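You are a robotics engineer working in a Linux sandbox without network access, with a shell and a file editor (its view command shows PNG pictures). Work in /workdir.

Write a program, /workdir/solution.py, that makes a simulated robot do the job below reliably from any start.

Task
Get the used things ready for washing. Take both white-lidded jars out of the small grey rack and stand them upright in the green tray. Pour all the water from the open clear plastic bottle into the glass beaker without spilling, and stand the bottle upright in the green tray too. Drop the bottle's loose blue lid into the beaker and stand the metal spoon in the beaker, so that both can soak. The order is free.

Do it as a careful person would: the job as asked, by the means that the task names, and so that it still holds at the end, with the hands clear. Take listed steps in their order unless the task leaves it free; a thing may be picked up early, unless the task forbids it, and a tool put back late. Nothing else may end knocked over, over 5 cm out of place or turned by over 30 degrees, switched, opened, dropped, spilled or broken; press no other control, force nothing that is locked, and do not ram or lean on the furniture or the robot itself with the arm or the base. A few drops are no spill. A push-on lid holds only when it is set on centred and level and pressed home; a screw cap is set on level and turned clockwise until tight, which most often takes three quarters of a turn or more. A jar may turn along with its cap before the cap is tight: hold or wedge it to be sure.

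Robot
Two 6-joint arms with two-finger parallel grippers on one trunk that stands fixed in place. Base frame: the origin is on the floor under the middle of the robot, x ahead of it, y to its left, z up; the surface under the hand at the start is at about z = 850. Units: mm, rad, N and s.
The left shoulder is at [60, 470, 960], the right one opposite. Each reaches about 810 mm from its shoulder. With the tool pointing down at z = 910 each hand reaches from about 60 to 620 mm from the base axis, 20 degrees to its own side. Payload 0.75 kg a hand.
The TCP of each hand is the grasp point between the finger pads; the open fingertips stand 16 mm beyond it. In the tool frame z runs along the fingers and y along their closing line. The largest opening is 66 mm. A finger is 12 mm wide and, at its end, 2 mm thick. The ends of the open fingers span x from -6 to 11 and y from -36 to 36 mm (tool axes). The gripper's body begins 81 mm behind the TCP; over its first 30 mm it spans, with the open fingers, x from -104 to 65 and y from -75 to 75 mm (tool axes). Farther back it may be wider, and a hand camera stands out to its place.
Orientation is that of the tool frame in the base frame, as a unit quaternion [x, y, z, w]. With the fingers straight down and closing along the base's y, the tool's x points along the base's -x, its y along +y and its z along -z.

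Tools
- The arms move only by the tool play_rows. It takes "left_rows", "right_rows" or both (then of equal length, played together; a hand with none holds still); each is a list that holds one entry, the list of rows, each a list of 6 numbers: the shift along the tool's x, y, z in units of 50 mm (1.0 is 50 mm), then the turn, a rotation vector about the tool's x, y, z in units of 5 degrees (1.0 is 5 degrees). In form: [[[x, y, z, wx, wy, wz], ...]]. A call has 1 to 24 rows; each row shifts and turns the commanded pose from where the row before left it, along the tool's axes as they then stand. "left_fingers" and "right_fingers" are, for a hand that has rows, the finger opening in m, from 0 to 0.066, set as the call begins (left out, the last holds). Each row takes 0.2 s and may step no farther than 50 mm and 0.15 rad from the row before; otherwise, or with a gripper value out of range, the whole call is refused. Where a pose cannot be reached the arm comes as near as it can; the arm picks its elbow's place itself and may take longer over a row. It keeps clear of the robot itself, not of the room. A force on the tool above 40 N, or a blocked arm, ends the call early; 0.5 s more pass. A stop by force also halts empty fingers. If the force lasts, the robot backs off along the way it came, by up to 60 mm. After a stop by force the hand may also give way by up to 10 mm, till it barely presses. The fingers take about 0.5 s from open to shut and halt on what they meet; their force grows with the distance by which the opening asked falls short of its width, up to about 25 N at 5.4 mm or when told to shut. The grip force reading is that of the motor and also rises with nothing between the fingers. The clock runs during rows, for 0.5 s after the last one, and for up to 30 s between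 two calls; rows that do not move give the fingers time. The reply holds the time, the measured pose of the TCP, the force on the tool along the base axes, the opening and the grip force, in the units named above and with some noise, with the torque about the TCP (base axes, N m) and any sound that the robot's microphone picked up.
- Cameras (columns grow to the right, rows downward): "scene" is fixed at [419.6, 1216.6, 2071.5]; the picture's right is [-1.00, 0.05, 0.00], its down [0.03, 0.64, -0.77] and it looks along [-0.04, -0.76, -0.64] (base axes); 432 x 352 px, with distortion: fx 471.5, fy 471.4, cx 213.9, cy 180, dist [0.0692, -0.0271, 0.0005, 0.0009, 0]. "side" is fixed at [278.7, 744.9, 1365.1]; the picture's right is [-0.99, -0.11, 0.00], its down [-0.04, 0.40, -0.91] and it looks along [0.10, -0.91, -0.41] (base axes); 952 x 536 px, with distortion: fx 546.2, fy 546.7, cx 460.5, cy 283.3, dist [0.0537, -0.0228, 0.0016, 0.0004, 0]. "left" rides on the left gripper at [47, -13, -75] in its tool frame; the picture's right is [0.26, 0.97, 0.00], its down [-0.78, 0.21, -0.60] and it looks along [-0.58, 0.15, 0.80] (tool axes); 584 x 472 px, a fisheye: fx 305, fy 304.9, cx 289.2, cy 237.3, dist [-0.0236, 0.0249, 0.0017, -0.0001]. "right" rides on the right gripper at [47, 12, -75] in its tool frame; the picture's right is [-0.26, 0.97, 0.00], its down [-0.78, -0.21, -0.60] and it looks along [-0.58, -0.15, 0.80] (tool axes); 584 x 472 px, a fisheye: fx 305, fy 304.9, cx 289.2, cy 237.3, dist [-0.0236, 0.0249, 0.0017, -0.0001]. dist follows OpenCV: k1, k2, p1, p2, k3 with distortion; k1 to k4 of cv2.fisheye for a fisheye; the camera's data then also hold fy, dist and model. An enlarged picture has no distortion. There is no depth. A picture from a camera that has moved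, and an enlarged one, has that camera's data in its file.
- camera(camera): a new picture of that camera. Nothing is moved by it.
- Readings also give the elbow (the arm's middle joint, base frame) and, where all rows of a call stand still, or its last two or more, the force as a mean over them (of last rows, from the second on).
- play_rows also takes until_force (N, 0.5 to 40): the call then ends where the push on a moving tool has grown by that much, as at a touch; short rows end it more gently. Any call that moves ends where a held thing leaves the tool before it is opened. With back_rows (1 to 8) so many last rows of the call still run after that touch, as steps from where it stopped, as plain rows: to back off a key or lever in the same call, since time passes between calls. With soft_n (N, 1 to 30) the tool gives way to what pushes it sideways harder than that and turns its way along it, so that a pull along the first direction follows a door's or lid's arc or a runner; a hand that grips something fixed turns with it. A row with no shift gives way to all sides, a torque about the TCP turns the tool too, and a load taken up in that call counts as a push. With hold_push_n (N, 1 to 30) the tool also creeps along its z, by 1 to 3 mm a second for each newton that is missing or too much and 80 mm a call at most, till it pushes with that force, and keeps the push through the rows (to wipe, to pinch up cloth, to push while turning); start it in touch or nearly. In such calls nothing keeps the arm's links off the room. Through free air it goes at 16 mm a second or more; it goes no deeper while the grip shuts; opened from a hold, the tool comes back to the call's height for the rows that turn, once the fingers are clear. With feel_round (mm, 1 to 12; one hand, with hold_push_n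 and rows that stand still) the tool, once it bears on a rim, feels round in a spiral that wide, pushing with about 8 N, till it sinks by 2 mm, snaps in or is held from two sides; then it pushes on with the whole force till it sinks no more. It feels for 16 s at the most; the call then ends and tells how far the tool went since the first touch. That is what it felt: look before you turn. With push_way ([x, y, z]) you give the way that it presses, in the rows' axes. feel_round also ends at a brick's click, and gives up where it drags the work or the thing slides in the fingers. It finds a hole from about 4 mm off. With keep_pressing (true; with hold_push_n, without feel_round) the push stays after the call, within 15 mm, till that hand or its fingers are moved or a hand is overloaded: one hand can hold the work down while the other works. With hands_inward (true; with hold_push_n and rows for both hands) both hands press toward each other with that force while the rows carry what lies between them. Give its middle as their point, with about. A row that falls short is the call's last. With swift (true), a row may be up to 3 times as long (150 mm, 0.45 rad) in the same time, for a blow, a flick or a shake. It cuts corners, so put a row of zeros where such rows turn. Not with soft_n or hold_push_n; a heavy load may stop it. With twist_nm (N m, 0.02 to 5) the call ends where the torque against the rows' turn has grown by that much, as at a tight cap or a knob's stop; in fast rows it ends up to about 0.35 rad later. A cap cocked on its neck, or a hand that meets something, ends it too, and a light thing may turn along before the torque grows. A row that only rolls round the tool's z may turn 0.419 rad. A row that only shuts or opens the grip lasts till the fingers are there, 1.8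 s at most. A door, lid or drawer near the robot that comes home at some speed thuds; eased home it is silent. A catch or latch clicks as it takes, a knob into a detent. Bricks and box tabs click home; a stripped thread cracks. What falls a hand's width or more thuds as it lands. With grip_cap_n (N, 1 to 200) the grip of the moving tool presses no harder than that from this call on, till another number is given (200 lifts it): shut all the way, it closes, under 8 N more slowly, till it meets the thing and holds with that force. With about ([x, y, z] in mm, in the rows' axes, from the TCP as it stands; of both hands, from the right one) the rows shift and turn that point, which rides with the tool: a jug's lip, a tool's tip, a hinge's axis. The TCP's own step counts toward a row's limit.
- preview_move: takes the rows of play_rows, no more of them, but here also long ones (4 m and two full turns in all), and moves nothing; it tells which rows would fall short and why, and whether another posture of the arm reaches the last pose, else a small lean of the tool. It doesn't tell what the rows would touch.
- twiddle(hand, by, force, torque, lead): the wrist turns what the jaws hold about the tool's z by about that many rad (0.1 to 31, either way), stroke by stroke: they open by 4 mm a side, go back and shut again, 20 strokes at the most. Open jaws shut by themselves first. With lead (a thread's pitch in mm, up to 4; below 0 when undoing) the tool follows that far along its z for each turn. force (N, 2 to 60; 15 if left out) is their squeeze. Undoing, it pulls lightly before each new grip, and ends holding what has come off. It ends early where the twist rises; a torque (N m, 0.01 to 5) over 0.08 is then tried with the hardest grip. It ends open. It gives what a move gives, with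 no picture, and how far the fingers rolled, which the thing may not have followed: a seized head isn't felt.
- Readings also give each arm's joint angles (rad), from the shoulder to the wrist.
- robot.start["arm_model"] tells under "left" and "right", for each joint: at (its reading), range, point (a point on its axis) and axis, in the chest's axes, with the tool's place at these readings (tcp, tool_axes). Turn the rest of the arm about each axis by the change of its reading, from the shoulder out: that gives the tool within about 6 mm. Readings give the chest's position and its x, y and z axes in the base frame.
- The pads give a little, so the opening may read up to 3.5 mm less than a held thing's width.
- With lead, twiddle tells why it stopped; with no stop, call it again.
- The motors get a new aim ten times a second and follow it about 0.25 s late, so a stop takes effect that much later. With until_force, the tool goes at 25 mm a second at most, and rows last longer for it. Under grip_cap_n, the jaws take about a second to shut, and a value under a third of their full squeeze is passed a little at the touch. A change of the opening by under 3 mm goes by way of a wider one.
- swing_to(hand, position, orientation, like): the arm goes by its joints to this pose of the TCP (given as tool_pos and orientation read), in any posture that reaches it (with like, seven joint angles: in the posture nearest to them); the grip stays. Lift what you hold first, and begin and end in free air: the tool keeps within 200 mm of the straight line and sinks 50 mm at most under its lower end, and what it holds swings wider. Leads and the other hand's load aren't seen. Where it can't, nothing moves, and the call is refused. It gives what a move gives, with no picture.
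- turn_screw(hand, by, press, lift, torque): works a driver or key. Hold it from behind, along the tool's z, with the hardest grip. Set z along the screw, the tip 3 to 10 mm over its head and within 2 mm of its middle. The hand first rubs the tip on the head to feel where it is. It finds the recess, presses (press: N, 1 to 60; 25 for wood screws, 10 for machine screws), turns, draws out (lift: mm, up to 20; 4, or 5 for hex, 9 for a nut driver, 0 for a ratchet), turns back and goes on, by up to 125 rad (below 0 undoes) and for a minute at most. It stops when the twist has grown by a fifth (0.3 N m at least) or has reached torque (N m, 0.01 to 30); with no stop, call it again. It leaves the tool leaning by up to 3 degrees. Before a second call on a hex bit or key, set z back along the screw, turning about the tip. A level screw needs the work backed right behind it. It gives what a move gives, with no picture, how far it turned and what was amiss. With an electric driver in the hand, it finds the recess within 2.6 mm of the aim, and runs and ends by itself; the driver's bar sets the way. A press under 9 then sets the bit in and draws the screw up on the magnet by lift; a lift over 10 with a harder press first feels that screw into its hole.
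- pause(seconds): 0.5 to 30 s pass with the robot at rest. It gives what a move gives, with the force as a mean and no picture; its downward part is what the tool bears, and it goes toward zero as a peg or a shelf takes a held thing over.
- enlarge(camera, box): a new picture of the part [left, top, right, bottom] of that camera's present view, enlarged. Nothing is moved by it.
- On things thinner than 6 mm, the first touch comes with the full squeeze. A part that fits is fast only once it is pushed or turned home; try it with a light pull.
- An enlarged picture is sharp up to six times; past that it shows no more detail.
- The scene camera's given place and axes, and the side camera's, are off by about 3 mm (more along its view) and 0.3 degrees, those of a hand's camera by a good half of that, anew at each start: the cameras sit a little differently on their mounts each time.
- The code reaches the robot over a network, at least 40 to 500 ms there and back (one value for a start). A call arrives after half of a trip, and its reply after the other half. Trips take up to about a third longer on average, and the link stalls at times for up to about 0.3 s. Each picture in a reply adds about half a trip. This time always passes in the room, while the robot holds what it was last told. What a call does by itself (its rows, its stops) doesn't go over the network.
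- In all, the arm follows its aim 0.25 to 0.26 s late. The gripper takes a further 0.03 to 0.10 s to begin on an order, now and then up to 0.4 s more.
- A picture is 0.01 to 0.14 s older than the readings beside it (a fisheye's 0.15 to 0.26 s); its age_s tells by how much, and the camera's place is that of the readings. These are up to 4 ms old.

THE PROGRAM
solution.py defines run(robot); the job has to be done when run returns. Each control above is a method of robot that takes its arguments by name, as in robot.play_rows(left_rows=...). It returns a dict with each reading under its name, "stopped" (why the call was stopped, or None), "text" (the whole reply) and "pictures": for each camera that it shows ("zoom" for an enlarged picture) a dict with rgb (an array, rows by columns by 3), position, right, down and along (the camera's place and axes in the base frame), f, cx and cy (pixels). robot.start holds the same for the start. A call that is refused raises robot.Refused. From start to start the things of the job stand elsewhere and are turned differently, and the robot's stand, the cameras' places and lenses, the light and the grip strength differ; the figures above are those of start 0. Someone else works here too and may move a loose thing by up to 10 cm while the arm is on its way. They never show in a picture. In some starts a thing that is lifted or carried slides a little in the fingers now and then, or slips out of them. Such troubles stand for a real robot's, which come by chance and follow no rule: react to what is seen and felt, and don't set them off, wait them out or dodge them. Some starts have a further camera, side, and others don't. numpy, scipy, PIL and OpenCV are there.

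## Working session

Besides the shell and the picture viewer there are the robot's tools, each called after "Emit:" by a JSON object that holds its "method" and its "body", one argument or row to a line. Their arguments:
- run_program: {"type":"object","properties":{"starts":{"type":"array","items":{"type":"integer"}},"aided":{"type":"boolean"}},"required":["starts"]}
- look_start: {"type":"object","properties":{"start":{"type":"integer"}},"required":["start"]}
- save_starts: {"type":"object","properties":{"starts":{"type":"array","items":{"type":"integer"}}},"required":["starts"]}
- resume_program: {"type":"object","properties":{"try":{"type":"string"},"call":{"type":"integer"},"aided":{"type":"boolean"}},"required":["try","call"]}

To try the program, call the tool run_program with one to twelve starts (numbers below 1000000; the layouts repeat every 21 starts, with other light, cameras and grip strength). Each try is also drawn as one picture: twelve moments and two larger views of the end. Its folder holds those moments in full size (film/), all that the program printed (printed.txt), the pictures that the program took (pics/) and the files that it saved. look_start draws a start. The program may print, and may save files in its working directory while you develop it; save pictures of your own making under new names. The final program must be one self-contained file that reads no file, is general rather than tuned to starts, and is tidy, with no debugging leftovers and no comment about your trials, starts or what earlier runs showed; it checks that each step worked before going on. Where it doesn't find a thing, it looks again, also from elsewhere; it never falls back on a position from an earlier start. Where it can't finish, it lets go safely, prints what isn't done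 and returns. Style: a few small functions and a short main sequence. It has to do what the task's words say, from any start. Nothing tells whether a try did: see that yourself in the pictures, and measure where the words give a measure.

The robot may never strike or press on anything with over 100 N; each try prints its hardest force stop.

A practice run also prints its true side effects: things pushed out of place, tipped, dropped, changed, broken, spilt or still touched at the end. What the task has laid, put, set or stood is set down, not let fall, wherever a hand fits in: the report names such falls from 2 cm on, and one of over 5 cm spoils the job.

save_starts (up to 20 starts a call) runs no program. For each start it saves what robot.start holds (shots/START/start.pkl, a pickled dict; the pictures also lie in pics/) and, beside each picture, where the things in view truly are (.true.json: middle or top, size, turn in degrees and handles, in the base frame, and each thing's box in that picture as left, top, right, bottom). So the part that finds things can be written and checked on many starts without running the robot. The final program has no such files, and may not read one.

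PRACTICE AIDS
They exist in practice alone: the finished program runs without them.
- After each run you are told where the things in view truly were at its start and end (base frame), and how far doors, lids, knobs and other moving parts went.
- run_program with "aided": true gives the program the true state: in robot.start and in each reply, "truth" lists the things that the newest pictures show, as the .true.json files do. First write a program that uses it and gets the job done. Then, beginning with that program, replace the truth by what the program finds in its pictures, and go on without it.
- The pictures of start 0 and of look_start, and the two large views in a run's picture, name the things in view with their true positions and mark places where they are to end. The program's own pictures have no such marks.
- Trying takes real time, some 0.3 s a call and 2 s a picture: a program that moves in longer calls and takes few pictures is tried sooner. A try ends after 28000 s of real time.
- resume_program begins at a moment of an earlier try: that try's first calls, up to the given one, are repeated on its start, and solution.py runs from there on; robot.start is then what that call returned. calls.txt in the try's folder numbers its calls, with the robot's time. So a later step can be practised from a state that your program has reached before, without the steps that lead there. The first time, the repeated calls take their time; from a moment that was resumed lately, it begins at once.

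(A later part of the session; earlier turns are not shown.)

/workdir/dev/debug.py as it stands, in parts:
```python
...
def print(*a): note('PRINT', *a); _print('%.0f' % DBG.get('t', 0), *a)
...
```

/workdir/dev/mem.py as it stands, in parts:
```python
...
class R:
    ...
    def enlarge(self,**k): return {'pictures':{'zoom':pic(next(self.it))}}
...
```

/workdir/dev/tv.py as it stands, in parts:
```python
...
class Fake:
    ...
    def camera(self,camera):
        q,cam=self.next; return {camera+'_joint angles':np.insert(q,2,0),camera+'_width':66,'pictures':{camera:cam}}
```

Emit:
{"method": "run_program", "body": {
  "starts": [63,68,71,72,73,74,77,78,79,81,91,96],
  "aided": false
}}

```text
start 63: the program ran to its end; ended at 497 s after 236 calls; force stops 0; side effects: none; picture: runs/016_start63/film.png
truly, at the start (base frame, mm): rinse water bottle middle [480.0, -71.0, 897.0], turned -87.0 degrees; lab beaker middle [351.0, 21.0, 897.0], turned 116.0 degrees; jar tray top [608.0, 80.0, 854.0], turned -100.0 degrees; slurry jar middle [401.0, 280.0, 878.0], turned -90.0 degrees; sample jar middle [401.0, 200.0, 878.0], turned -50.0 degrees; water bottle lid middle [320.0, 140.0, 855.0], turned -90.0 degrees; powder spoon middle [295.0, -204.0, 857.0], turned -78.0 degrees; emergency stop button middle [580.0, -440.0, 1093.0], slid to 0.0 (shut 0.0, open 8.0); mixer hood middle [500.0, -645.0, 977.0], turned to -0.0 degrees (shut 0.0, open 80.0); jar lid middle [401.0, 200.0, 901.0], turned -50.0 degrees; cell power switch middle [598.0, -440.0, 1016.0], turned to 90.0 degrees (shut 0.0, open 90.0); mixer start button middle [384.0, -653.0, 890.0], slid to -0.0 (shut 0.0, open 4.0); cell light switch middle [597.0, -385.0, 1016.0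], turned to 90.0 degrees (shut 0.0, open 90.0); mixer cup middle [500.0, -645.0, 940.0], turned to -0.0 degrees (shut 0.0, open 360.0); mixer time dial middle [379.0, -694.0, 888.0], turned to 0.0 degrees (shut 0.0, open 90.0); jar lid middle [401.0, 280.0, 901.0], turned -90.0 degrees
truly, at the end (base frame, mm): rinse water bottle middle [596.0, 19.0, 901.0], turned -129.0 degrees; lab beaker middle [351.0, 21.0, 897.0], turned 116.0 degrees; jar tray top [608.0, 80.0, 854.0], turned -100.0 degrees; slurry jar middle [583.0, 116.0, 878.0], turned -116.0 degrees; sample jar middle [642.0, 108.0, 878.0], turned -121.0 degrees; water bottle lid middle [355.0, 13.0, 859.0], turned -103.0 degrees; powder spoon middle [351.0, 44.0, 927.0], turned -91.0 degrees; mixer time dial middle [379.0, -694.0, 888.0], turned to 0.0 degrees (shut 0.0, open 90.0); mixer start button middle [384.0, -653.0, 890.0], slid to -0.0 (shut 0.0, open 4.0)
truly, parts that move: emergency stop button slides from 0 (shut) to 8 (open) mm: 0 at the start, 0 to 0 on the way, 0 at the end; mixer hood turns from 0 (shut) to 80 (open) degrees: -0 at the start, -0 to -0 on the way, -0 at the end; cell power switch turns from 0 (shut) to 90 (open) degrees: 90 at the start, 90 to 90 on the way, 90 at the end; mixer start button slides from 0 (shut) to 4 (open) mm: -0 at the start, -0 to -0 on the way, -0 at the end; cell light switch turns from 0 (shut) to 90 (open) degrees: 90 at the start, 90 to 90 on the way, 90 at the end; mixer cup turns from 0 (shut) to 360 (open) degrees: -0 at the start, -0 to -0 on the way, -0 at the end; mixer time dial turns from 0 (shut) to 90 (open) degrees: 0 at the start, 0 to 0 on the way, 0 at the end; next button slides from 0 (shut) to 4 (open) mm: -0 at the start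, -0 to -0 on the way, -0 at the end
Trouble: the fingers missed the spoon
Trouble: the spoon slipped out of the fingers

start 68: the program ran to its end; ended at 361 s after 187 calls; force stops 0; side effects: none; picture: runs/016_start68/film.png
truly, at the start (base frame, mm): rinse water bottle middle [587.0, -97.0, 897.0], turned 133.0 degrees; lab beaker middle [444.0, -51.0, 897.0], turned -49.0 degrees; jar tray top [597.0, 67.0, 854.0], turned -97.0 degrees; slurry jar middle [401.0, 230.0, 878.0], turned -90.0 degrees; sample jar middle [401.0, 150.0, 878.0], turned -50.0 degrees; water bottle lid middle [320.0, 90.0, 855.0], turned -90.0 degrees; powder spoon middle [399.0, -274.0, 857.0], turned 14.0 degrees; ethanol pump middle [595.0, 500.0, 1046.0], slid to -0.0 (shut 0.0, open 20.0); jar lid middle [401.0, 230.0, 901.0], turned -90.0 degrees; ethanol dispenser middle [571.0, 500.0, 936.0], turned -90.0 degrees; jar lid middle [401.0, 150.0, 901.0], turned -50.0 degrees; back button middle [602.0, -325.0, 1018.0], slid to -0.0 (shut 0.0, open 4.0); ball pot middle [600.0, 395.0, 880.0], turned -90.0 degrees
truly, at the end (base frame, mm): rinse water bottle middle [611.0, 9.0, 901.0], turned 147.0 degrees; lab beaker middle [444.0, -51.0, 897.0], turned -49.0 degrees; jar tray top [597.0, 67.0, 854.0], turned -97.0 degrees; slurry jar middle [571.0, 67.0, 878.0], turned -114.0 degrees; sample jar middle [633.0, 96.0, 878.0], turned -125.0 degrees; water bottle lid middle [449.0, -60.0, 859.0], turned -103.0 degrees; powder spoon middle [443.0, -30.0, 928.0], turned -80.0 degrees; mixer time dial middle [379.0, -744.0, 888.0], turned to 0.0 degrees (shut 0.0, open 90.0); mixer start button middle [384.0, -703.0, 890.0], slid to -0.0 (shut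 0.0, open 4.0); lab balance side door middle [490.0, 879.0, 1042.0], slid to 0.0 (shut 0.0, open 108.0)
truly, parts that move: ethanol pump slides from 0 (shut) to 20 (open) mm: -0 at the start, -0 to -0 on the way, -0 at the end; back button slides from 0 (shut) to 4 (open) mm: -0 at the start, -0 to -0 on the way, -0 at the end; lab balance tare button slides from 0 (shut) to 2 (open) mm: -0 at the start, -0 to -0 on the way, -0 at the end; lab balance side door slides from 0 (shut) to 108 (open) mm: 0 at the start, 0 to 0 on the way, 0 at the end; mixer start button slides from 0 (shut) to 4 (open) mm: -0 at the start, -0 to -0 on the way, -0 at the end; mixer time dial turns from 0 (shut) to 90 (open) degrees: 0 at the start, 0 to 0 on the way, 0 at the end; mixer hood turns from 0 (shut) to 80 (open) degrees: -0 at the start, -0 to -0 on the way, -0 at the end; mixer cup turns from 0 (shut) to 360 (open) degrees: -0 at the start, -0 to -0 on the way, -0 at the end

start 71: the program ran to its end; ended at 404 s after 219 calls; force stops 0; side effects: none; picture: runs/016_start71/film.png
truly, at the start (base frame, mm): rinse water bottle middle [519.0, -196.0, 897.0], turned -148.0 degrees; lab beaker middle [272.0, -65.0, 897.0], turned 180.0 degrees; jar tray top [590.0, 86.0, 854.0], turned 96.0 degrees; slurry jar middle [401.0, 180.0, 878.0], turned -90.0 degrees; sample jar middle [401.0, 100.0, 878.0], turned -50.0 degrees; water bottle lid middle [320.0, 40.0, 855.0], turned -90.0 degrees; powder spoon middle [355.0, -237.0, 857.0], turned -131.0 degrees; emergency stop button middle [580.0, -540.0, 1093.0], slid to 0.0 (shut 0.0, open 8.0); ethanol pump middle [595.0, 450.0, 1046.0], slid to -0.0 (shut 0.0, open 20.0); cell light switch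 middle [597.0, -485.0, 1016.0], turned to 90.0 degrees (shut 0.0, open 90.0); next button middle [602.0, -430.0, 1018.0], slid to -0.0 (shut 0.0, open 4.0); cell power switch middle [598.0, -540.0, 1016.0], turned to 90.0 degrees (shut 0.0, open 90.0); back button middle [602.0, -375.0, 1018.0], slid to -0.0 (shut 0.0, open 4.0); crucible middle [533.0, -495.0, 872.0], turned -90.0 degrees; crucible middle [533.0, -540.0, 872.0], turned -53.0 degrees; ethanol dispenser middle [571.0, 450.0, 936.0], turned -90.0 degrees
truly, at the end (base frame, mm): rinse water bottle middle [573.0, 26.0, 901.0], turned -112.0 degrees; lab beaker middle [272.0, -65.0, 897.0], turned 180.0 degrees; jar tray top [590.0, 86.0, 854.0], turned 96.0 degrees; slurry jar middle [617.0, 120.0, 878.0], turned -89.0 degrees; sample jar middle [556.0, 148.0, 878.0], turned -73.0 degrees; water bottle lid middle [280.0, -56.0, 888.0], turned 35.0 degrees; powder spoon middle [271.0, -57.0, 914.0], turned -98.0 degrees; mixer time dial middle [379.0, -794.0, 888.0], turned to 0.0 degrees (shut 0.0, open 90.0); mixer start button middle [384.0, -753.0, 890.0], slid to -0.0 (shut 0.0, open 4.0)
truly, parts that move: emergency stop button slides from 0 (shut) to 8 (open) mm: 0 at the start, 0 to 0 on the way, 0 at the end; ethanol pump slides from 0 (shut) to 20 (open) mm: -0 at the start, -0 to -0 on the way, -0 at the end; cell light switch turns from 0 (shut) to 90 (open) degrees: 90 at the start, 90 to 90 on the way, 90 at the end; next button slides from 0 (shut) to 4 (open) mm: -0 at the start, -0 to -0 on the way, -0 at the end; cell power switch turns from 0 (shut) to 90 (open) degrees: 90 at the start, 90 to 90 on the way, 90 at the end; back button slides from 0 (shut) to 4 (open) mm: -0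 at the start, -0 to -0 on the way, -0 at the end; mixer hood turns from 0 (shut) to 80 (open) degrees: -0 at the start, -0 to -0 on the way, -0 at the end; lab balance tare button slides from 0 (shut) to 2 (open) mm: -0 at the start, -0 to -0 on the way, -0 at the end
Trouble: the fingers missed the spoon

start 72: the program ran to its end; ended at 405 s after 176 calls; force stops 0; side effects: none; picture: runs/016_start72/film.png
truly, at the start (base frame, mm): rinse water bottle middle [519.0, -69.0, 897.0], turned -91.0 degrees; lab beaker middle [340.0, 45.0, 897.0], turned 116.0 degrees; jar tray top [591.0, 145.0, 854.0], turned -80.0 degrees; slurry jar middle [401.0, 280.0, 878.0], turned -90.0 degrees; sample jar middle [401.0, 200.0, 878.0], turned -50.0 degrees; water bottle lid middle [320.0, 140.0, 855.0], turned -90.0 degrees; powder spoon middle [358.0, -301.0, 857.0], turned 7.0 degrees; emergency stop button middle [580.0, -440.0, 1093.0], slid to 0.0 (shut 0.0, open 8.0); jar lid middle [401.0, 200.0, 901.0], turned -50.0 degrees; mixer hood middle [500.0, -645.0, 977.0], turned to -0.0 degrees (shut 0.0, open 80.0); jar lid middle [401.0, 280.0, 901.0], turned -90.0 degrees; cell power switch middle [598.0, -440.0, 1016.0], turned to 90.0 degrees (shut 0.0, open 90.0); mixer start button middle [384.0, -653.0, 890.0], slid to -0.0 (shut 0.0, open 4.0); cell light switch middle [597.0, -385.0, 1016.0], turned to 90.0 degrees (shut 0.0, open 90.0); mixer cup middle [500.0, -645.0, 940.0], turned to -0.0 degrees (shut 0.0, open 360.0); mixer time dial middle [379.0, -694.0, 888.0], turned to 0.0 degrees (shut 0.0, open 90.0)
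truly, at the end (base frame, mm): rinse water bottle middle [620.0, 91.0, 901.0], turned -79.0 degrees; lab beaker middle [340.0, 45.0, 897.0], turned 116.0 degrees; jar tray top [591.0, 145.0, 854.0], turned -80.0 degrees; slurry jar middle [559.0, 138.0, 878.0], turned -29.0 degrees; sample jar middle [581.0, 208.0, 878.0], turned -98.0 degrees; water bottle lid middle [346.0, 39.0, 859.0], turned -89.0 degrees; powder spoon middle [331.0, 68.0, 928.0], turned -70.0 degrees; mixer time dial middle [379.0, -694.0, 888.0], turned to 0.0 degrees (shut 0.0, open 90.0); mixer start button middle [384.0, -653.0, 890.0], slid to -0.0 (shut 0.0, open 4.0)
truly, parts that move: emergency stop button slides from 0 (shut) to 8 (open) mm: 0 at the start, 0 to 0 on the way, 0 at the end; mixer hood turns from 0 (shut) to 80 (open) degrees: -0 at the start, -0 to -0 on the way, -0 at the end; cell power switch turns from 0 (shut) to 90 (open) degrees: 90 at the start, 90 to 90 on the way, 90 at the end; mixer start button slides from 0 (shut) to 4 (open) mm: -0 at the start, -0 to -0 on the way, -0 at the end; cell light switch turns from 0 (shut) to 90 (open) degrees: 90 at the start, 90 to 90 on the way, 90 at the end; mixer cup turns from 0 (shut) to 360 (open) degrees: -0 at the start, -0 to -0 on the way, -0 at the end; mixer time dial turns from 0 (shut) to 90 (open) degrees: 0 at the start, 0 to 0 on the way, 0 at the end; next button slides from 0 (shut) to 4 (open) mm: -0 at the start, -0 to -0 on the way, -0 at the end

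start 73: the program ran to its end; ended at 374 s after 184 calls; force stops 0; side effects: none; picture: runs/016_start73/film.png
truly, at the start (base frame, mm): rinse water bottle middle [558.0, -234.0, 897.0], turned 165.0 degrees; lab beaker middle [379.0, -139.0, 897.0], turned 164.0 degrees; jar tray top [555.0, 20.0, 854.0], turned -95.0 degrees; slurry jar middle [401.0, 180.0, 878.0], turned -90.0 degrees; sample jar middle [401.0, 100.0, 878.0], turned -50.0 degrees; water bottle lid middle [320.0, 40.0, 855.0], turned -90.0 degrees; powder spoon middle [294.0, -275.0, 857.0], turned 75.0 degrees; ethanol pump middle [595.0, 450.0, 1046.0], slid to -0.0 (shut 0.0, open 20.0); ethanol dispenser middle [571.0, 450.0, 936.0], turned -90.0 degrees; back button middle [602.0, -375.0, 1018.0], slid to -0.0 (shut 0.0, open 4.0); jar lid middle [401.0, 180.0, 901.0], turned -90.0 degrees; jar lid middle [401.0, 100.0, 901.0], turned -50.0 degrees; lab balance side door middle [490.0, 829.0, 1042.0], slid to 0.0 (shut 0.0, open 108.0); next button middle [602.0, -430.0, 1018.0], slid to -0.0 (shut 0.0, open 4.0); grit pot middle [600.0, 575.0, 880.0], turned -90.0 degrees
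truly, at the end (base frame, mm): rinse water bottle middle [550.0, -40.0, 901.0], turned -123.0 degrees; lab beaker middle [379.0, -139.0, 897.0], turned 163.0 degrees; jar tray top [555.0, 20.0, 854.0], turned -95.0 degrees; slurry jar middle [530.0, 55.0, 878.0], turned -102.0 degrees; sample jar middle [587.0, 49.0, 878.0], turned -98.0 degrees; water bottle lid middle [384.0, -149.0, 889.0], turned 159.0 degrees; powder spoon middle [385.0, -142.0, 914.0], turned 147.0 degrees; mixer time dial middle [379.0, -794.0, 888.0], turned to 0.0 degrees (shut 0.0, open 90.0); mixer start button middle [384.0, -753.0, 890.0], slid to -0.0 (shut 0.0, open 4.0); lab balance side door middle [490.0, 829.0, 1042.0], slid to 0.0 (shut 0.0, open 108.0)
truly, parts that move: ethanol pump slides from 0 (shut) to 20 (open) mm: -0 at the start, -0 to -0 on the way, -0 at the end; back button slides from 0 (shut) to 4 (open) mm: -0 at the start, -0 to -0 on the way, -0 at the end; lab balance side door slides from 0 (shut) to 108 (open) mm: 0 at the start, 0 to 0 on the way, 0 at the end; next button slides from 0 (shut) to 4 (open) mm: -0 at the start, -0 to -0 on the way, -0 at the end; lab balance tare button slides from 0 (shut) to 2 (open) mm: -0 at the start, -0 to -0 on the way, -0 at the end; mixer start button slides from 0 (shut) to 4 (open) mm: -0 at the start, -0 to -0 on the way, -0 at the end; mixer time dial turns from 0 (shut) to 90 (open) degrees: 0 at the start, 0 to 0 on the way, 0 at the end; cell light switch turns from 0 (shut) to 90 (open) degrees: 90 at the start, 90 to 90 on the way, 90 at the end

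start 74: the program ran to its end; ended at 345 s after 168 calls; force stops 0; side effects: none; picture: runs/016_start74/film.png
truly, at the start (base frame, mm): rinse water bottle middle [553.0, -326.0, 897.0], turned -172.0 degrees; lab beaker middle [361.0, -128.0, 897.0], turned -75.0 degrees; jar tray top [553.0, -159.0, 854.0], turned -103.0 degrees; slurry jar middle [401.0, 130.0, 878.0], turned -90.0 degrees; sample jar middle [401.0, 50.0, 878.0], turned -50.0 degrees; water bottle lid middle [320.0, -10.0, 855.0], turned -90.0 degrees; powder spoon middle [419.0, -456.0, 857.0], turned -172.0 degrees; ethanol pump middle [595.0, 400.0, 1046.0], slid to -0.0 (shut 0.0, open 20.0); lab balance side door middle [490.0, 779.0, 1042.0], slid to 0.0 (shut 0.0, open 108.0); ethanol dispenser middle [571.0, 400.0, 936.0], turned -90.0 degrees; jar lid middle [401.0, 50.0, 901.0], turned -50.0 degrees; back button middle [602.0, -425.0, 1018.0], slid to -0.0 (shut 0.0, open 4.0); grit pot middle [600.0, 525.0, 880.0], turned -90.0 degrees; jar tray middle [553.0, -159.0, 864.0], turned -103.0 degrees; lab balance tare button middle [371.0, 820.0, 911.0], slid to -0.0 (shut 0.0, open 2.0)
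truly, at the end (base frame, mm): rinse water bottle middle [540.0, -214.0, 901.0], turned -123.0 degrees; lab beaker middle [360.0, -128.0, 897.0], turned -75.0 degrees; jar tray top [553.0, -159.0, 854.0], turned -103.0 degrees; slurry jar middle [590.0, -136.0, 878.0], turned 161.0 degrees; sample jar middle [527.0, -118.0, 878.0], turned -99.0 degrees; water bottle lid middle [361.0, -119.0, 866.0], turned -45.0 degrees; powder spoon middle [359.0, -121.0, 913.0], turned -73.0 degrees; lab balance tare button middle [371.0, 820.0, 911.0], slid to -0.0 (shut 0.0, open 2.0); mixer time dial middle [379.0, -844.0, 888.0], turned to 0.0 degrees (shut 0.0, open 90.0); mixer start button middle [384.0, -803.0, 890.0], slid to -0.0 (shut 0.0, open 4.0); lab balance side door middle [490.0, 779.0, 1042.0], slid to 0.0 (shut 0.0, open 108.0)
truly, parts that move: ethanol pump slides from 0 (shut) to 20 (open) mm: -0 at the start, -0 to -0 on the way, -0 at the end; lab balance side door slides from 0 (shut) to 108 (open) mm: 0 at the start, 0 to 0 on the way, 0 at the end; back button slides from 0 (shut) to 4 (open) mm: -0 at the start, -0 to -0 on the way, -0 at the end; lab balance tare button slides from 0 (shut) to 2 (open) mm: -0 at the start, -0 to -0 on the way, -0 at the end; mixer time dial turns from 0 (shut) to 90 (open) degrees: 0 at the start, 0 to 0 on the way, 0 at the end; mixer start button slides from 0 (shut) to 4 (open) mm: -0 at the start, -0 to -0 on the way, -0 at the end; next button slides from 0 (shut) to 4 (open) mm: -0 at the start, -0 to -0 on the way, -0 at the end; cell light switch turns from 0 (shut) to 90 (open) degrees: 90 at the start, 90 to 90 on the way, 90 at the end

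start 77: the program ran to its end; ended at 389 s after 180 calls; force stops 0; side effects: none; picture: runs/016_start77/film.png
truly, at the start (base frame, mm): rinse water bottle middle [546.0, -258.0, 897.0], turned 57.0 degrees; lab beaker middle [348.0, -85.0, 897.0], turned 171.0 degrees; jar tray top [631.0, 103.0, 854.0], turned 81.0 degrees; slurry jar middle [401.0, 180.0, 878.0], turned -90.0 degrees; sample jar middle [401.0, 100.0, 878.0], turned -50.0 degrees; water bottle lid middle [320.0, 40.0, 855.0], turned -90.0 degrees; powder spoon middle [381.0, -378.0, 857.0], turned 53.0 degrees; ethanol pump middle [595.0, 450.0, 1046.0], slid to -0.0 (shut 0.0, open 20.0); ethanol dispenser middle [571.0, 450.0, 936.0], turned -90.0 degrees; back button middle [602.0, -375.0, 1018.0], slid to -0.0 (shut 0.0, open 4.0); jar lid middle [401.0, 180.0, 901.0], turned -90.0 degrees; jar lid middle [401.0, 100.0, 901.0], turned -50.0 degrees; next button middle [602.0, -430.0, 1018.0], slid to -0.0 (shut 0.0, open 4.0); lab balance side door middle [490.0, 829.0, 1042.0], slid to 0.0 (shut 0.0, open 108.0); grit pot middle [600.0, 575.0, 880.0], turned -90.0 degrees
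truly, at the end (base frame, mm): rinse water bottle middle [599.0, 48.0, 901.0], turned 127.0 degrees; lab beaker middle [348.0, -85.0, 897.0], turned 171.0 degrees; jar tray top [631.0, 102.0, 854.0], turned 81.0 degrees; slurry jar middle [607.0, 141.0, 878.0], turned -104.0 degrees; sample jar middle [667.0, 129.0, 878.0], turned -110.0 degrees; water bottle lid middle [363.0, -85.0, 884.0], turned -101.0 degrees; powder spoon middle [354.0, -83.0, 914.0], turned -157.0 degrees; mixer time dial middle [379.0, -794.0, 888.0], turned to 0.0 degrees (shut 0.0, open 90.0); mixer start button middle [384.0, -753.0, 890.0], slid to -0.0 (shut 0.0, open 4.0); lab balance side door middle [490.0, 829.0, 1042.0], slid to 0.0 (shut 0.0, open 108.0)
truly, parts that move: ethanol pump slides from 0 (shut) to 20 (open) mm: -0 at the start, -0 to -0 on the way, -0 at the end; back button slides from 0 (shut) to 4 (open) mm: -0 at the start, -0 to -0 on the way, -0 at the end; next button slides from 0 (shut) to 4 (open) mm: -0 at the start, -0 to -0 on the way, -0 at the end; lab balance side door slides from 0 (shut) to 108 (open) mm: 0 at the start, 0 to 0 on the way, 0 at the end; lab balance tare button slides from 0 (shut) to 2 (open) mm: -0 at the start, -0 to -0 on the way, -0 at the end; mixer start button slides from 0 (shut) to 4 (open) mm: -0 at the start, -0 to -0 on the way, -0 at the end; mixer time dial turns from 0 (shut) to 90 (open) degrees: 0 at the start, 0 to 0 on the way, 0 at the end; emergency stop button slides from 0 (shut) to 8 (open) mm: 0 at the start, 0 to 0 on the way, 0 at the end

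start 78: the program ran to its end; ended at 382 s after 180 calls; force stops 0; side effects: none; picture: runs/016_start78/film.png
truly, at the start (base frame, mm): rinse water bottle middle [534.0, -113.0, 897.0], turned 91.0 degrees; lab beaker middle [434.0, 87.0, 897.0], turned 76.0 degrees; jar tray top [618.0, 112.0, 854.0], turned -81.0 degrees; slurry jar middle [401.0, 280.0, 878.0], turned -90.0 degrees; sample jar middle [401.0, 200.0, 878.0], turned -50.0 degrees; water bottle lid middle [320.0, 140.0, 855.0], turned -90.0 degrees; powder spoon middle [344.0, -127.0, 857.0], turned 148.0 degrees; emergency stop button middle [580.0, -440.0, 1093.0], slid to 0.0 (shut 0.0, open 8.0); jar lid middle [401.0, 200.0, 901.0], turned -50.0 degrees; jar lid middle [401.0, 280.0, 901.0], turned -90.0 degrees; mixer hood middle [500.0, -645.0, 977.0], turned to -0.0 degrees (shut 0.0, open 80.0); cell power switch middle [598.0, -440.0, 1016.0], turned to 90.0 degrees (shut 0.0, open 90.0); mixer start button middle [384.0, -653.0, 890.0], slid to -0.0 (shut 0.0, open 4.0); cell light switch middle [597.0, -385.0, 1016.0], turned to 90.0 degrees (shut 0.0, open 90.0); mixer cup middle [500.0, -645.0, 940.0], turned to -0.0 degrees (shut 0.0, open 360.0); transfer rack middle [420.0, 240.0, 858.0], turned -90.0 degrees
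truly, at the end (base frame, mm): rinse water bottle middle [604.0, 50.0, 901.0], turned 175.0 degrees; lab beaker middle [433.0, 87.0, 897.0], turned 77.0 degrees; jar tray top [618.0, 112.0, 854.0], turned -81.0 degrees; slurry jar middle [584.0, 136.0, 878.0], turned -115.0 degrees; sample jar middle [645.0, 146.0, 878.0], turned -86.0 degrees; water bottle lid middle [436.0, 77.0, 859.0], turned -103.0 degrees; powder spoon middle [449.0, 106.0, 929.0], turned -133.0 degrees; mixer time dial middle [379.0, -694.0, 888.0], turned to 0.0 degrees (shut 0.0, open 90.0); mixer start button middle [384.0, -653.0, 890.0], slid to -0.0 (shut 0.0, open 4.0)
truly, parts that move: emergency stop button slides from 0 (shut) to 8 (open) mm: 0 at the start, 0 to 0 on the way, 0 at the end; mixer hood turns from 0 (shut) to 80 (open) degrees: -0 at the start, -0 to -0 on the way, -0 at the end; cell power switch turns from 0 (shut) to 90 (open) degrees: 90 at the start, 90 to 90 on the way, 90 at the end; mixer start button slides from 0 (shut) to 4 (open) mm: -0 at the start, -0 to -0 on the way, -0 at the end; cell light switch turns from 0 (shut) to 90 (open) degrees: 90 at the start, 90 to 90 on the way, 90 at the end; mixer cup turns from 0 (shut) to 360 (open) degrees: -0 at the start, -0 to -0 on the way, -0 at the end; mixer time dial turns from 0 (shut) to 90 (open) degrees: 0 at the start, 0 to 0 on the way, 0 at the end; next button slides from 0 (shut) to 4 (open) mm: -0 at the start, -0 to -0 on the way, -0 at the end

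start 79: the program ran to its end; ended at 386 s after 196 calls; force stops 0; side effects: none; picture: runs/016_start79/film.png
truly, at the start (base frame, mm): rinse water bottle middle [477.0, -257.0, 897.0], turned -162.0 degrees; lab beaker middle [309.0, -32.0, 897.0], turned -86.0 degrees; jar tray top [588.0, 46.0, 854.0], turned -77.0 degrees; slurry jar middle [401.0, 180.0, 878.0], turned -90.0 degrees; sample jar middle [401.0, 100.0, 878.0], turned -50.0 degrees; water bottle lid middle [320.0, 40.0, 855.0], turned -90.0 degrees; powder spoon middle [343.0, -297.0, 857.0], turned 49.0 degrees; ethanol pump middle [595.0, 450.0, 1046.0], slid to -0.0 (shut 0.0, open 20.0); ethanol dispenser middle [571.0, 450.0, 936.0], turned -90.0 degrees; jar lid middle [401.0, 100.0, 901.0], turned -50.0 degrees; jar lid middle [401.0, 180.0, 901.0], turned -90.0 degrees; lab balance side door middle [490.0, 829.0, 1042.0], slid to 0.0 (shut 0.0, open 108.0); grit pot middle [600.0, 575.0, 880.0], turned -90.0 degrees; back button middle [602.0, -375.0, 1018.0], slid to -0.0 (shut 0.0, open 4.0)
truly, at the end (base frame, mm): rinse water bottle middle [576.0, -19.0, 901.0], turned -43.0 degrees; lab beaker middle [309.0, -32.0, 897.0], turned -86.0 degrees; jar tray top [585.0, 43.0, 854.0], turned -77.0 degrees; slurry jar middle [606.0, 83.0, 878.0], turned -6.0 degrees; sample jar middle [551.0, 69.0, 878.0], turned -42.0 degrees; water bottle lid middle [317.0, -33.0, 859.0], turned -42.0 degrees; powder spoon middle [295.0, -17.0, 928.0], turned -52.0 degrees; mixer time dial middle [379.0, -794.0, 888.0], turned to 0.0 degrees (shut 0.0, open 90.0); mixer start button middle [384.0, -753.0, 890.0], slid to -0.0 (shut 0.0, open 4.0); lab balance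 side door middle [490.0, 829.0, 1042.0], slid to 0.0 (shut 0.0, open 108.0)
truly, parts that move: ethanol pump slides from 0 (shut) to 20 (open) mm: -0 at the start, -0 to -0 on the way, -0 at the end; lab balance side door slides from 0 (shut) to 108 (open) mm: 0 at the start, 0 to 0 on the way, 0 at the end; back button slides from 0 (shut) to 4 (open) mm: -0 at the start, -0 to -0 on the way, -0 at the end; lab balance tare button slides from 0 (shut) to 2 (open) mm: -0 at the start, -0 to -0 on the way, -0 at the end; mixer start button slides from 0 (shut) to 4 (open) mm: -0 at the start, -0 to -0 on the way, -0 at the end; mixer time dial turns from 0 (shut) to 90 (open) degrees: 0 at the start, 0 to 0 on the way, 0 at the end; mixer hood turns from 0 (shut) to 80 (open) degrees: -0 at the start, -0 to -0 on the way, -0 at the end; mixer cup turns from 0 (shut) to 360 (open) degrees: -0 at the start, -0 to -0 on the way, -0 at the end

start 81: the program ran to its end; ended at 444 s after 205 calls; force stops 0; side effects: none; picture: runs/016_start81/film.png
truly, at the start (base frame, mm): rinse water bottle middle [557.0, -177.0, 897.0], turned -56.0 degrees; lab beaker middle [321.0, 34.0, 897.0], turned 178.0 degrees; jar tray top [602.0, 75.0, 854.0], turned -67.0 degrees; slurry jar middle [401.0, 280.0, 878.0], turned -90.0 degrees; sample jar middle [401.0, 200.0, 878.0], turned -50.0 degrees; water bottle lid middle [320.0, 140.0, 855.0], turned -90.0 degrees; powder spoon middle [358.0, -268.0, 857.0], turned 115.0 degrees; emergency stop button middle [580.0, -440.0, 1093.0], slid to 0.0 (shut 0.0, open 8.0); mixer hood middle [500.0, -645.0, 977.0], turned to -0.0 degrees (shut 0.0, open 80.0); jar lid middle [401.0, 200.0, 901.0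], turned -50.0 degrees; cell power switch middle [598.0, -440.0, 1016.0], turned to 90.0 degrees (shut 0.0, open 90.0); mixer start button middle [384.0, -653.0, 890.0], slid to -0.0 (shut 0.0, open 4.0); cell light switch middle [597.0, -385.0, 1016.0], turned to 90.0 degrees (shut 0.0, open 90.0); mixer cup middle [500.0, -645.0, 940.0], turned to -0.0 degrees (shut 0.0, open 360.0); jar lid middle [401.0, 280.0, 901.0], turned -90.0 degrees; mixer time dial middle [379.0, -694.0, 888.0], turned to 0.0 degrees (shut 0.0, open 90.0)
truly, at the end (base frame, mm): rinse water bottle middle [603.0, 12.0, 901.0], turned 30.0 degrees; lab beaker middle [321.0, 33.0, 897.0], turned 178.0 degrees; jar tray top [602.0, 75.0, 854.0], turned -67.0 degrees; slurry jar middle [564.0, 94.0, 878.0], turned -138.0 degrees; sample jar middle [621.0, 118.0, 878.0], turned -86.0 degrees; water bottle lid middle [325.0, 25.0, 860.0], turned -97.0 degrees; powder spoon middle [319.0, 53.0, 926.0], turned -108.0 degrees; mixer time dial middle [379.0, -694.0, 888.0], turned to 0.0 degrees (shut 0.0, open 90.0); mixer start button middle [384.0, -653.0, 890.0], slid to -0.0 (shut 0.0, open 4.0); lab balance side door middle [490.0, 929.0, 1042.0], slid to 0.0 (shut 0.0, open 108.0)
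truly, parts that move: emergency stop button slides from 0 (shut) to 8 (open) mm: 0 at the start, 0 to 0 on the way, 0 at the end; mixer hood turns from 0 (shut) to 80 (open) degrees: -0 at the start, -0 to -0 on the way, -0 at the end; cell power switch turns from 0 (shut) to 90 (open) degrees: 90 at the start, 90 to 90 on the way, 90 at the end; mixer start button slides from 0 (shut) to 4 (open) mm: -0 at the start, -0 to -0 on the way, -0 at the end; cell light switch turns from 0 (shut) to 90 (open) degrees: 90 at the start, 90 to 90 on the way, 90 at the end; mixer cup turns from 0 (shut) to 360 (open) degrees: -0 at the start, -0 to -0 on the way, -0 at the end; mixer time dial turns from 0 (shut) to 90 (open) degrees: 0 at the start, 0 to 0 on the way, 0 at the end; next button slides from 0 (shut) to 4 (open) mm: -0 at the start, -0 to -0 on the way, -0 at the end
Trouble: the spoon slipped out of the fingers

start 91: the program ran to its end; ended at 392 s after 201 calls; force stops 0; side effects: none; picture: runs/016_start91/film.png
truly, at the start (base frame, mm): rinse water bottle middle [478.0, -314.0, 897.0], turned 67.0 degrees; lab beaker middle [367.0, -110.0, 897.0], turned 47.0 degrees; jar tray top [578.0, -70.0, 854.0], turned -3.0 degrees; slurry jar middle [401.0, 180.0, 878.0], turned -90.0 degrees; sample jar middle [401.0, 100.0, 878.0], turned -50.0 degrees; water bottle lid middle [320.0, 40.0, 855.0], turned -90.0 degrees; powder spoon middle [405.0, -346.0, 857.0], turned 84.0 degrees; ethanol pump middle [595.0, 450.0, 1046.0], slid to -0.0 (shut 0.0, open 20.0); ethanol dispenser middle [571.0, 450.0, 936.0], turned -90.0 degrees; back button middle [602.0, -375.0, 1018.0], slid to -0.0 (shut 0.0, open 4.0); jar lid middle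 [401.0, 180.0, 901.0], turned -90.0 degrees; next button middle [602.0, -430.0, 1018.0], slid to -0.0 (shut 0.0, open 4.0); lab balance side door middle [490.0, 829.0, 1042.0], slid to 0.0 (shut 0.0, open 108.0); jar lid middle [401.0, 100.0, 901.0], turned -50.0 degrees; grit pot middle [600.0, 575.0, 880.0], turned -90.0 degrees
truly, at the end (base frame, mm): rinse water bottle middle [635.0, -96.0, 901.0], turned 149.0 degrees; lab beaker middle [367.0, -110.0, 897.0], turned 47.0 degrees; jar tray top [577.0, -71.0, 854.0], turned -4.0 degrees; slurry jar middle [546.0, -37.0, 878.0], turned -139.0 degrees; sample jar middle [544.0, -98.0, 878.0], turned -1.0 degrees; water bottle lid middle [371.0, -118.0, 859.0], turned -131.0 degrees; powder spoon middle [382.0, -92.0, 927.0], turned -136.0 degrees; mixer time dial middle [379.0, -794.0, 888.0], turned to 0.0 degrees (shut 0.0, open 90.0); mixer start button middle [384.0, -753.0, 890.0], slid to -0.0 (shut 0.0, open 4.0); lab balance side door middle [490.0, 829.0, 1042.0], slid to 0.0 (shut 0.0, open 108.0)
truly, parts that move: ethanol pump slides from 0 (shut) to 20 (open) mm: -0 at the start, -0 to -0 on the way, -0 at the end; back button slides from 0 (shut) to 4 (open) mm: -0 at the start, -0 to -0 on the way, -0 at the end; next button slides from 0 (shut) to 4 (open) mm: -0 at the start, -0 to -0 on the way, -0 at the end; lab balance side door slides from 0 (shut) to 108 (open) mm: 0 at the start, 0 to 0 on the way, 0 at the end; lab balance tare button slides from 0 (shut) to 2 (open) mm: -0 at the start, -0 to -0 on the way, -0 at the end; mixer start button slides from 0 (shut) to 4 (open) mm: -0 at the start, -0 to -0 on the way, -0 at the end; mixer time dial turns from 0 (shut) to 90 (open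) degrees: 0 at the start, 0 to 0 on the way, 0 at the end; emergency stop button slides from 0 (shut) to 8 (open) mm: 0 at the start, 0 to 0 on the way, 0 at the end
Trouble: the fingers missed the spoon

start 96: the program ran to its end; ended at 1367 s after 648 calls; force stops 0; side effects: water bottle tipped; spilled 45 ml or g; something was spilt; picture: runs/016_start96/film.png
truly, at the start (base frame, mm): rinse water bottle middle [586.0, -283.0, 897.0], turned 5.0 degrees; lab beaker middle [459.0, -90.0, 897.0], turned -93.0 degrees; jar tray top [589.0, 115.0, 854.0], turned -61.0 degrees; slurry jar middle [401.0, 180.0, 878.0], turned -90.0 degrees; sample jar middle [401.0, 100.0, 878.0], turned -50.0 degrees; water bottle lid middle [320.0, 40.0, 855.0], turned -90.0 degrees; powder spoon middle [329.0, -413.0, 857.0], turned -36.0 degrees; ethanol pump middle [595.0, 450.0, 1046.0], slid to -0.0 (shut 0.0, open 20.0); mixer start button middle [384.0, -753.0, 890.0], slid to -0.0 (shut 0.0, open 4.0); mixer hood middle [500.0, -745.0, 977.0], turned to -0.0 degrees (shut 0.0, open 80.0); mixer time dial middle [379.0, -794.0, 888.0], turned to 0.0 degrees (shut 0.0, open 90.0); mixer cup middle [500.0, -745.0, 940.0], turned to -0.0 degrees (shut 0.0, open 360.0); emergency stop button middle [580.0, -540.0, 1093.0], slid to 0.0 (shut 0.0, open 8.0); jar mixer middle [495.0, -745.0, 900.0], turned -90.0 degrees; ethanol dispenser middle [571.0, 450.0, 936.0], turned -90.0 degrees; jar lid middle [401.0, 180.0, 901.0], turned -90.0 degrees
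truly, at the end (base frame, mm): rinse water bottle middle [440.0, -237.0, 876.0], turned 91.0 degrees; lab beaker middle [459.0, -90.0, 897.0], turned -93.0 degrees; jar tray top [589.0, 115.0, 854.0], turned -61.0 degrees; slurry jar middle [607.0, 86.0, 878.0], turned -53.0 degrees; sample jar middle [574.0, 144.0, 878.0], turned -38.0 degrees; water bottle lid middle [460.0, -81.0, 871.0], turned -94.0 degrees; powder spoon middle [458.0, -83.0, 913.0], turned -101.0 degrees; mixer time dial middle [379.0, -794.0, 888.0], turned to 0.0 degrees (shut 0.0, open 90.0); mixer start button middle [384.0, -753.0, 890.0], slid to -0.0 (shut 0.0, open 4.0); lab balance side door middle [490.0, 829.0, 1042.0], slid to 0.0 (shut 0.0, open 108.0)
truly, parts that move: ethanol pump slides from 0 (shut) to 20 (open) mm: -0 at the start, -0 to -0 on the way, -0 at the end; mixer start button slides from 0 (shut) to 4 (open) mm: -0 at the start, -0 to -0 on the way, -0 at the end; mixer hood turns from 0 (shut) to 80 (open) degrees: -0 at the start, -0 to -0 on the way, -0 at the end; mixer time dial turns from 0 (shut) to 90 (open) degrees: 0 at the start, 0 to 0 on the way, 0 at the end; mixer cup turns from 0 (shut) to 360 (open) degrees: -0 at the start, -0 to -0 on the way, -0 at the end; emergency stop button slides from 0 (shut) to 8 (open) mm: 0 at the start, 0 to 0 on the way, 0 at the end; lab balance tare button slides from 0 (shut) to 2 (open) mm: -0 at the start, -0 to -0 on the way, -0 at the end; cell power switch turns from 0 (shut) to 90 (open) degrees: 90 at the start, 90 to 90 on the way, 90 at the end
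Trouble: the bottle slipped out of the fingers
Trouble: the bottle is not to be seen
Trouble: the bottle is not to be seen
Trouble: the bottle is not to be seen
Trouble: the bottle is not to be seen
Trouble: the bottle is not to be seen
Not done: pour the water into the beaker
Trouble: the bottle is not to be seen
Trouble: the bottle is not to be seen
Trouble: the bottle is not to be seen
Trouble: the bottle is not to be seen
Trouble: the bottle is not to be seen
Trouble: the bottle is not to be seen
Not done: stand the bottle in the tray
```

View /workdir/runs/016_start96/film.png

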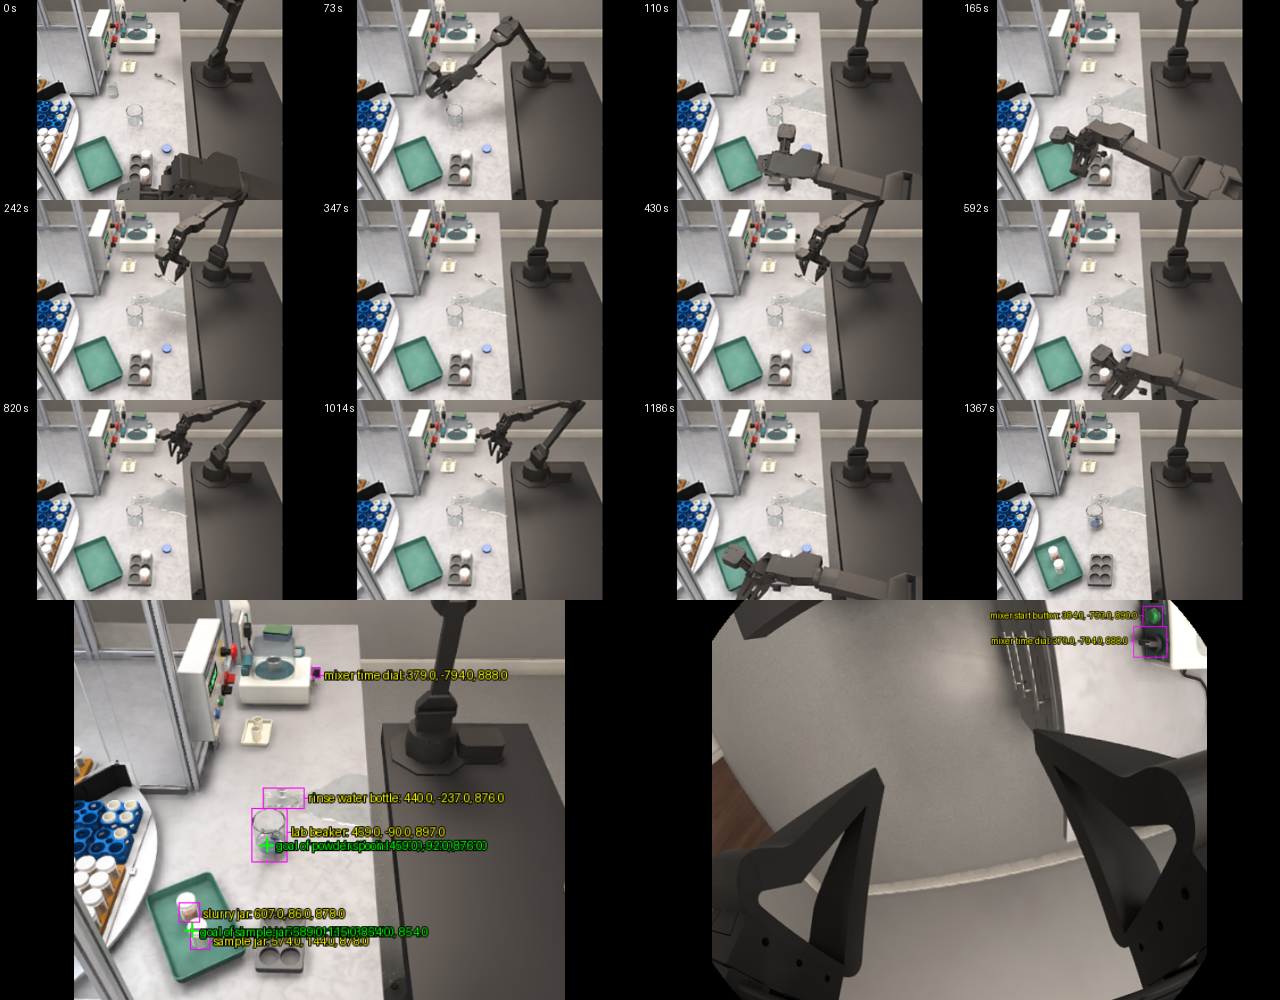

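```bash
cd /workdir/runs/016_start96; head -50 calls.txt | tr '\n' ';'; echo; ls pics | grep png | head -40 | tr '\n' ' '; cat ../../dev/debug.py
```

```text
1 0.8 s swing_to;2 1.7 s swing_to;3 6.2 s play_rows;4 7.1 s swing_to;5 11.5 s play_rows;6 12.3 s swing_to;7 12.5 s enlarge;8 12.7 s enlarge;9 12.9 s enlarge;10 13.2 s enlarge;11 48.7 s play_rows;12 50.8 s play_rows;13 51.9 s pause;14 52.0 s camera;15 59.1 s play_rows;16 60.2 s play_rows;17 61.3 s pause;18 61.5 s camera;19 67.5 s play_rows;20 68.7 s pause;21 68.8 s camera;22 70.6 s play_rows;23 73.1 s play_rows;24 74.5 s play_rows;25 76.1 s play_rows;26 78.2 s play_rows;27 81.3 s play_rows;28 82.2 s play_rows;29 83.4 s play_rows;30 89.1 s play_rows;31 90.7 s play_rows;32 91.6 s swing_to;33 91.7 s enlarge;34 92.0 s enlarge;35 92.2 s enlarge;36 92.4 s enlarge;37 99.0 s play_rows;38 103.0 s play_rows;39 104.1 s pause;40 104.3 s camera;41 110.3 s play_rows;42 111.5 s pause;43 111.6 s camera;44 115.5 s play_rows;45 116.7 s pause;46 116.9 s camera;47 120.3 s play_rows;48 121.5 s pause;49 121.6 s camera;50 129.0 s play_rows;
000_left.png 000_right.png 000_scene.png 000_side.png 009_zoom.png 010_zoom.png 011_zoom.png 012_zoom.png 017_right.png 022_right.png 026_right.png 042_zoom.png 043_zoom.png 044_zoom.png 045_zoom.png 050_left.png 055_left.png 059_left.png 062_left.png 073_right.png 076_right.png 084_left.png 087_left.png 096_right.png 099_right.png 106_zoom.png 107_zoom.png 108_zoom.png 109_zoom.png 114_left.png 117_left.png 126_right.png 129_right.png 136_left.png 139_left.png 147_right.png 150_right.png 157_zoom.png 158_zoom.png 159_zoom.png 

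# ---- practice only
import pickle, time, traceback
np.set_printoptions(suppress=True, linewidth=250, precision=1)
LOG = dict(events=[], calls=[]); DBG = {}
TN = {'tray': ['jar tray'], 'beaker': ['lab beaker'], 'lid': ['water bottle lid'], 'bottle': ['rinse water bottle'], 'spoon': ['powder spoon'],
      'first jar': ['slurry jar', 'sample jar'], 'second jar': ['slurry jar', 'sample jar']}
TRUE = {}
def note(*a):
    LOG.setdefault('lines', []).append('%5.1f ' % DBG.get('t', 0) + ' '.join(str(x) for x in a))
class Rec:
    def __init__(self, robot): self._r = robot; self.start = robot.start; self.Refused = robot.Refused; LOG['start'] = robot.start
    def __getattr__(self, name):
        def call(**k):
            r = getattr(self._r, name)(**k); DBG['t'] = r.get('t', DBG.get('t')); DBG['n'] = DBG.get('n', 0) + 1
            LOG['calls'].append((name, k, r))
            if 't' in r: DBG['last'] = r
            if r.get('stopped'): note('STOP call', DBG['n'], name, r['stopped'])
            for line in r['text'].split('\n'):
                if 'sound' in line.lower() or 'heard' in line.lower(): note('SOUND', line[:200])
            for t in r.get('truth') or []:
                if t['name'] in sum(TN.values(), []) and t.get('centre', t.get('top'))[0] < 720:
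                    c = np.array(t.get('centre', t.get('top')))
                    if t['name'] in TRUE and length((c - TRUE[t['name']][0])[:2]) > 2.5 and c[2] < 905: note('  TRUE moved call', DBG['n'], t['name'], TRUE[t['name']][0], '->', c, 'tilt', t.get('tilt'))
                    TRUE[t['name']] = c, t
            W = DBG.get('world')
            for arm in (W.arms if W and 't' in r else []):
                if arm.held:
                    q = np.delete(r[arm.name + '_joint angles'], 2); P = arm.pose(q) @ inverse(arm.grip); mid = placed(P, np.array([[0, 0, {'spoon': 7, 'lid': 5.5, 'bottle': 47}.get(arm.held.name, 24)]]))[0]
                    xs = [x for x in r.get('truth') or [] if x['name'] in TN[arm.held.name] and x['centre'][0] < 720]
                    if xs:
                        x = min(xs, key=lambda x: length(x['centre'] - mid)); d = (x['centre'] - DBG.get('off', 0) - mid) @ arm.pose(q)[:3, :3]; dt = x.get('tilt', 0) - np.arccos(P[2, 2].clip(-1, 1)) / DEG
                        old = DBG.get('inhand')
                        if old is None or old[0] is not arm.held or length(d - old[1]) > 4 or abs(dt - old[2]) > 5:
                            note('     in hand', arm.held.name, 'call', DBG['n'], d, 'tilt off %.0f' % dt, 'w', r[arm.name + '_width'], 'z', x['centre'][2]); DBG['inhand'] = arm.held, d, dt
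            return r
        return call
def trace(tag, *a):
    W = DBG.get('world')
    if tag == 'world': DBG['world'] = a[0]
    elif tag in ('  see', '  seek') and a[1] > -9:
        t, sc, P, view = a
        off = '' if t.pose is None else 'lat %.1f dep %.1f' % (length(np.cross(origin(P - view.frame), origin(t.pose - view.frame))) / view.away(P), view.away(P) - view.away(t.pose))
        note(tag, t.name, '%.2f' % sc, 'd%.0f' % view.away(P), off, origin(P) if tag == '  seek' else '')
        LOG['events'].append((tag, DBG['n'], t.name, sc, P, view.frame.copy()))
    elif tag == 'plan':
        t, cost, m, g = a; note('plan', t.name, m.arm.name, 'cost %.1f' % cost, 'pitch %.0f' % (np.arcsin(-g[2, 2]) / DEG), 'h %.0f' % g[2, 3], 'flip', m.flip)
    elif tag in ('reach', 'grasp', 'stand', 'pour', 'drop', 'dip'):
        t, arm, q = a; E = inverse(arm.pose(q)) @ arm.pose()
        note(tag, t.name, 'call', DBG['n'], 'at', origin(arm.pose(q)), 'miss', origin(arm.pose() - arm.pose(q)), 'rot %.1f' % (length(rotation_vector(E)) / DEG), 'w', arm.width, 'F', DBG['last'][arm.name + '_contact_force'], 'q', q)
        LOG['events'].append((tag, DBG['n'], t.name, arm.name, arm.pose(), arm.grip))
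        if tag != 'reach' and SHOTS and 'side' in W.robot.start['pictures']:
            cam = W.robot.start['pictures']['side']; c = to_pixels(cam, placed(inverse(camera_frame(cam)), origin(arm.pose())[None] - 30 * Z))[0]
            h = 150 * cam['f'] / length(origin(arm.pose()) - cam['position']); c = np.clip(c, [h * 1.4, h * 0.8], np.array(cam['rgb'].shape[1::-1]) - [h * 1.4 + 1, h * 0.8 + 1])
            r = W.robot.enlarge(camera='side', box=[int(v) for v in (c[0] - h * 1.4, c[1] - h * 0.8, c[0] + h * 1.4, c[1] + h * 0.8)])
            LOG['events'].append(('shot', DBG['n'], tag + ' ' + t.name))
    else: note(tag, *a)
_search = search
def search(view, kind, *a, **k):
    out = _search(view, kind, *a, **k)
    if kind is SPOON_CLOSE_UP: note('  close call', DBG['n'], '%.2f' % out[1], origin(out[0] - a[0]))
    return out
_look = Map.look
def look(self, arm, *a, **k):
    note('look', arm.name, 'call', DBG['n'] + 2, origin(arm.pose()), 'held', arm.held and arm.held.name)
    out = _look(self, arm, *a, **k)
    LOG['events'].append(('look', DBG['n'], arm.name, self.view.frame.copy(), {t.name: t.pose for t in self.things}, arm.held and arm.held.name, arm.grip, [t.name for t in out]))
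    offs = [TRUE[TN[t.name][0]][0][:2] - origin(t.pose)[:2] for t in self.standing() if t.name in ('tray', 'beaker', 'lid', 'bottle', 'spoon') and TN[t.name][0] in TRUE]
    if offs: DBG['off'] = np.r_[np.median(offs, 0), 0]
    note('  errors', arm.errors[:6] / DEG, arm.errors[6:])
    return out
Map.look = look
_run = run
_print = print
def print(*a): note('PRINT', *a); _print('%.0f' % DBG.get('t', 0), *a)
def run(robot):
    t0 = time.time()
    try: _run(Rec(robot))
    except Exception: _print(traceback.format_exc())
    _print('robot time %.0f, real %.0f, calls %d' % (DBG.get('t', 0), time.time() - t0, DBG['n']))
    open('trace.txt', 'w').write('\n'.join(LOG.get('lines', [])))
    pickle.dump(LOG, open('log.pkl', 'wb'))
```

```bash
cd /workdir; cp solution.py dev/final016.py; cat > solution.py <<'E'
def run(robot):
    s = robot.start
    print(s['text'][:1500])
    r = robot.camera(camera='right')
    print([t for t in r.get('truth', []) if 'bottle' in t['name']])
    r = robot.enlarge(camera='side', box=[150, 150, 550, 420])
    print([t for t in r.get('truth', []) if 'bottle' in t['name']])
    r = robot.camera(camera='scene')
E
cat runs/016_start96/pics/026_right.json
```

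```text
{"position": [470.7, -181.3, 964.7], "right": [0.6651, 0.7254, 0.177], "down": [-0.1173, -0.1327, 0.9842], "along": [0.7374, -0.6755, -0.0031], "f": 305.0, "cx": 289.2, "cy": 237.3, "fy": 304.9, "dist": [-0.0236, 0.0249, 0.0017, -0.0001], "model": "fisheye", "age_s": 0.187}
```

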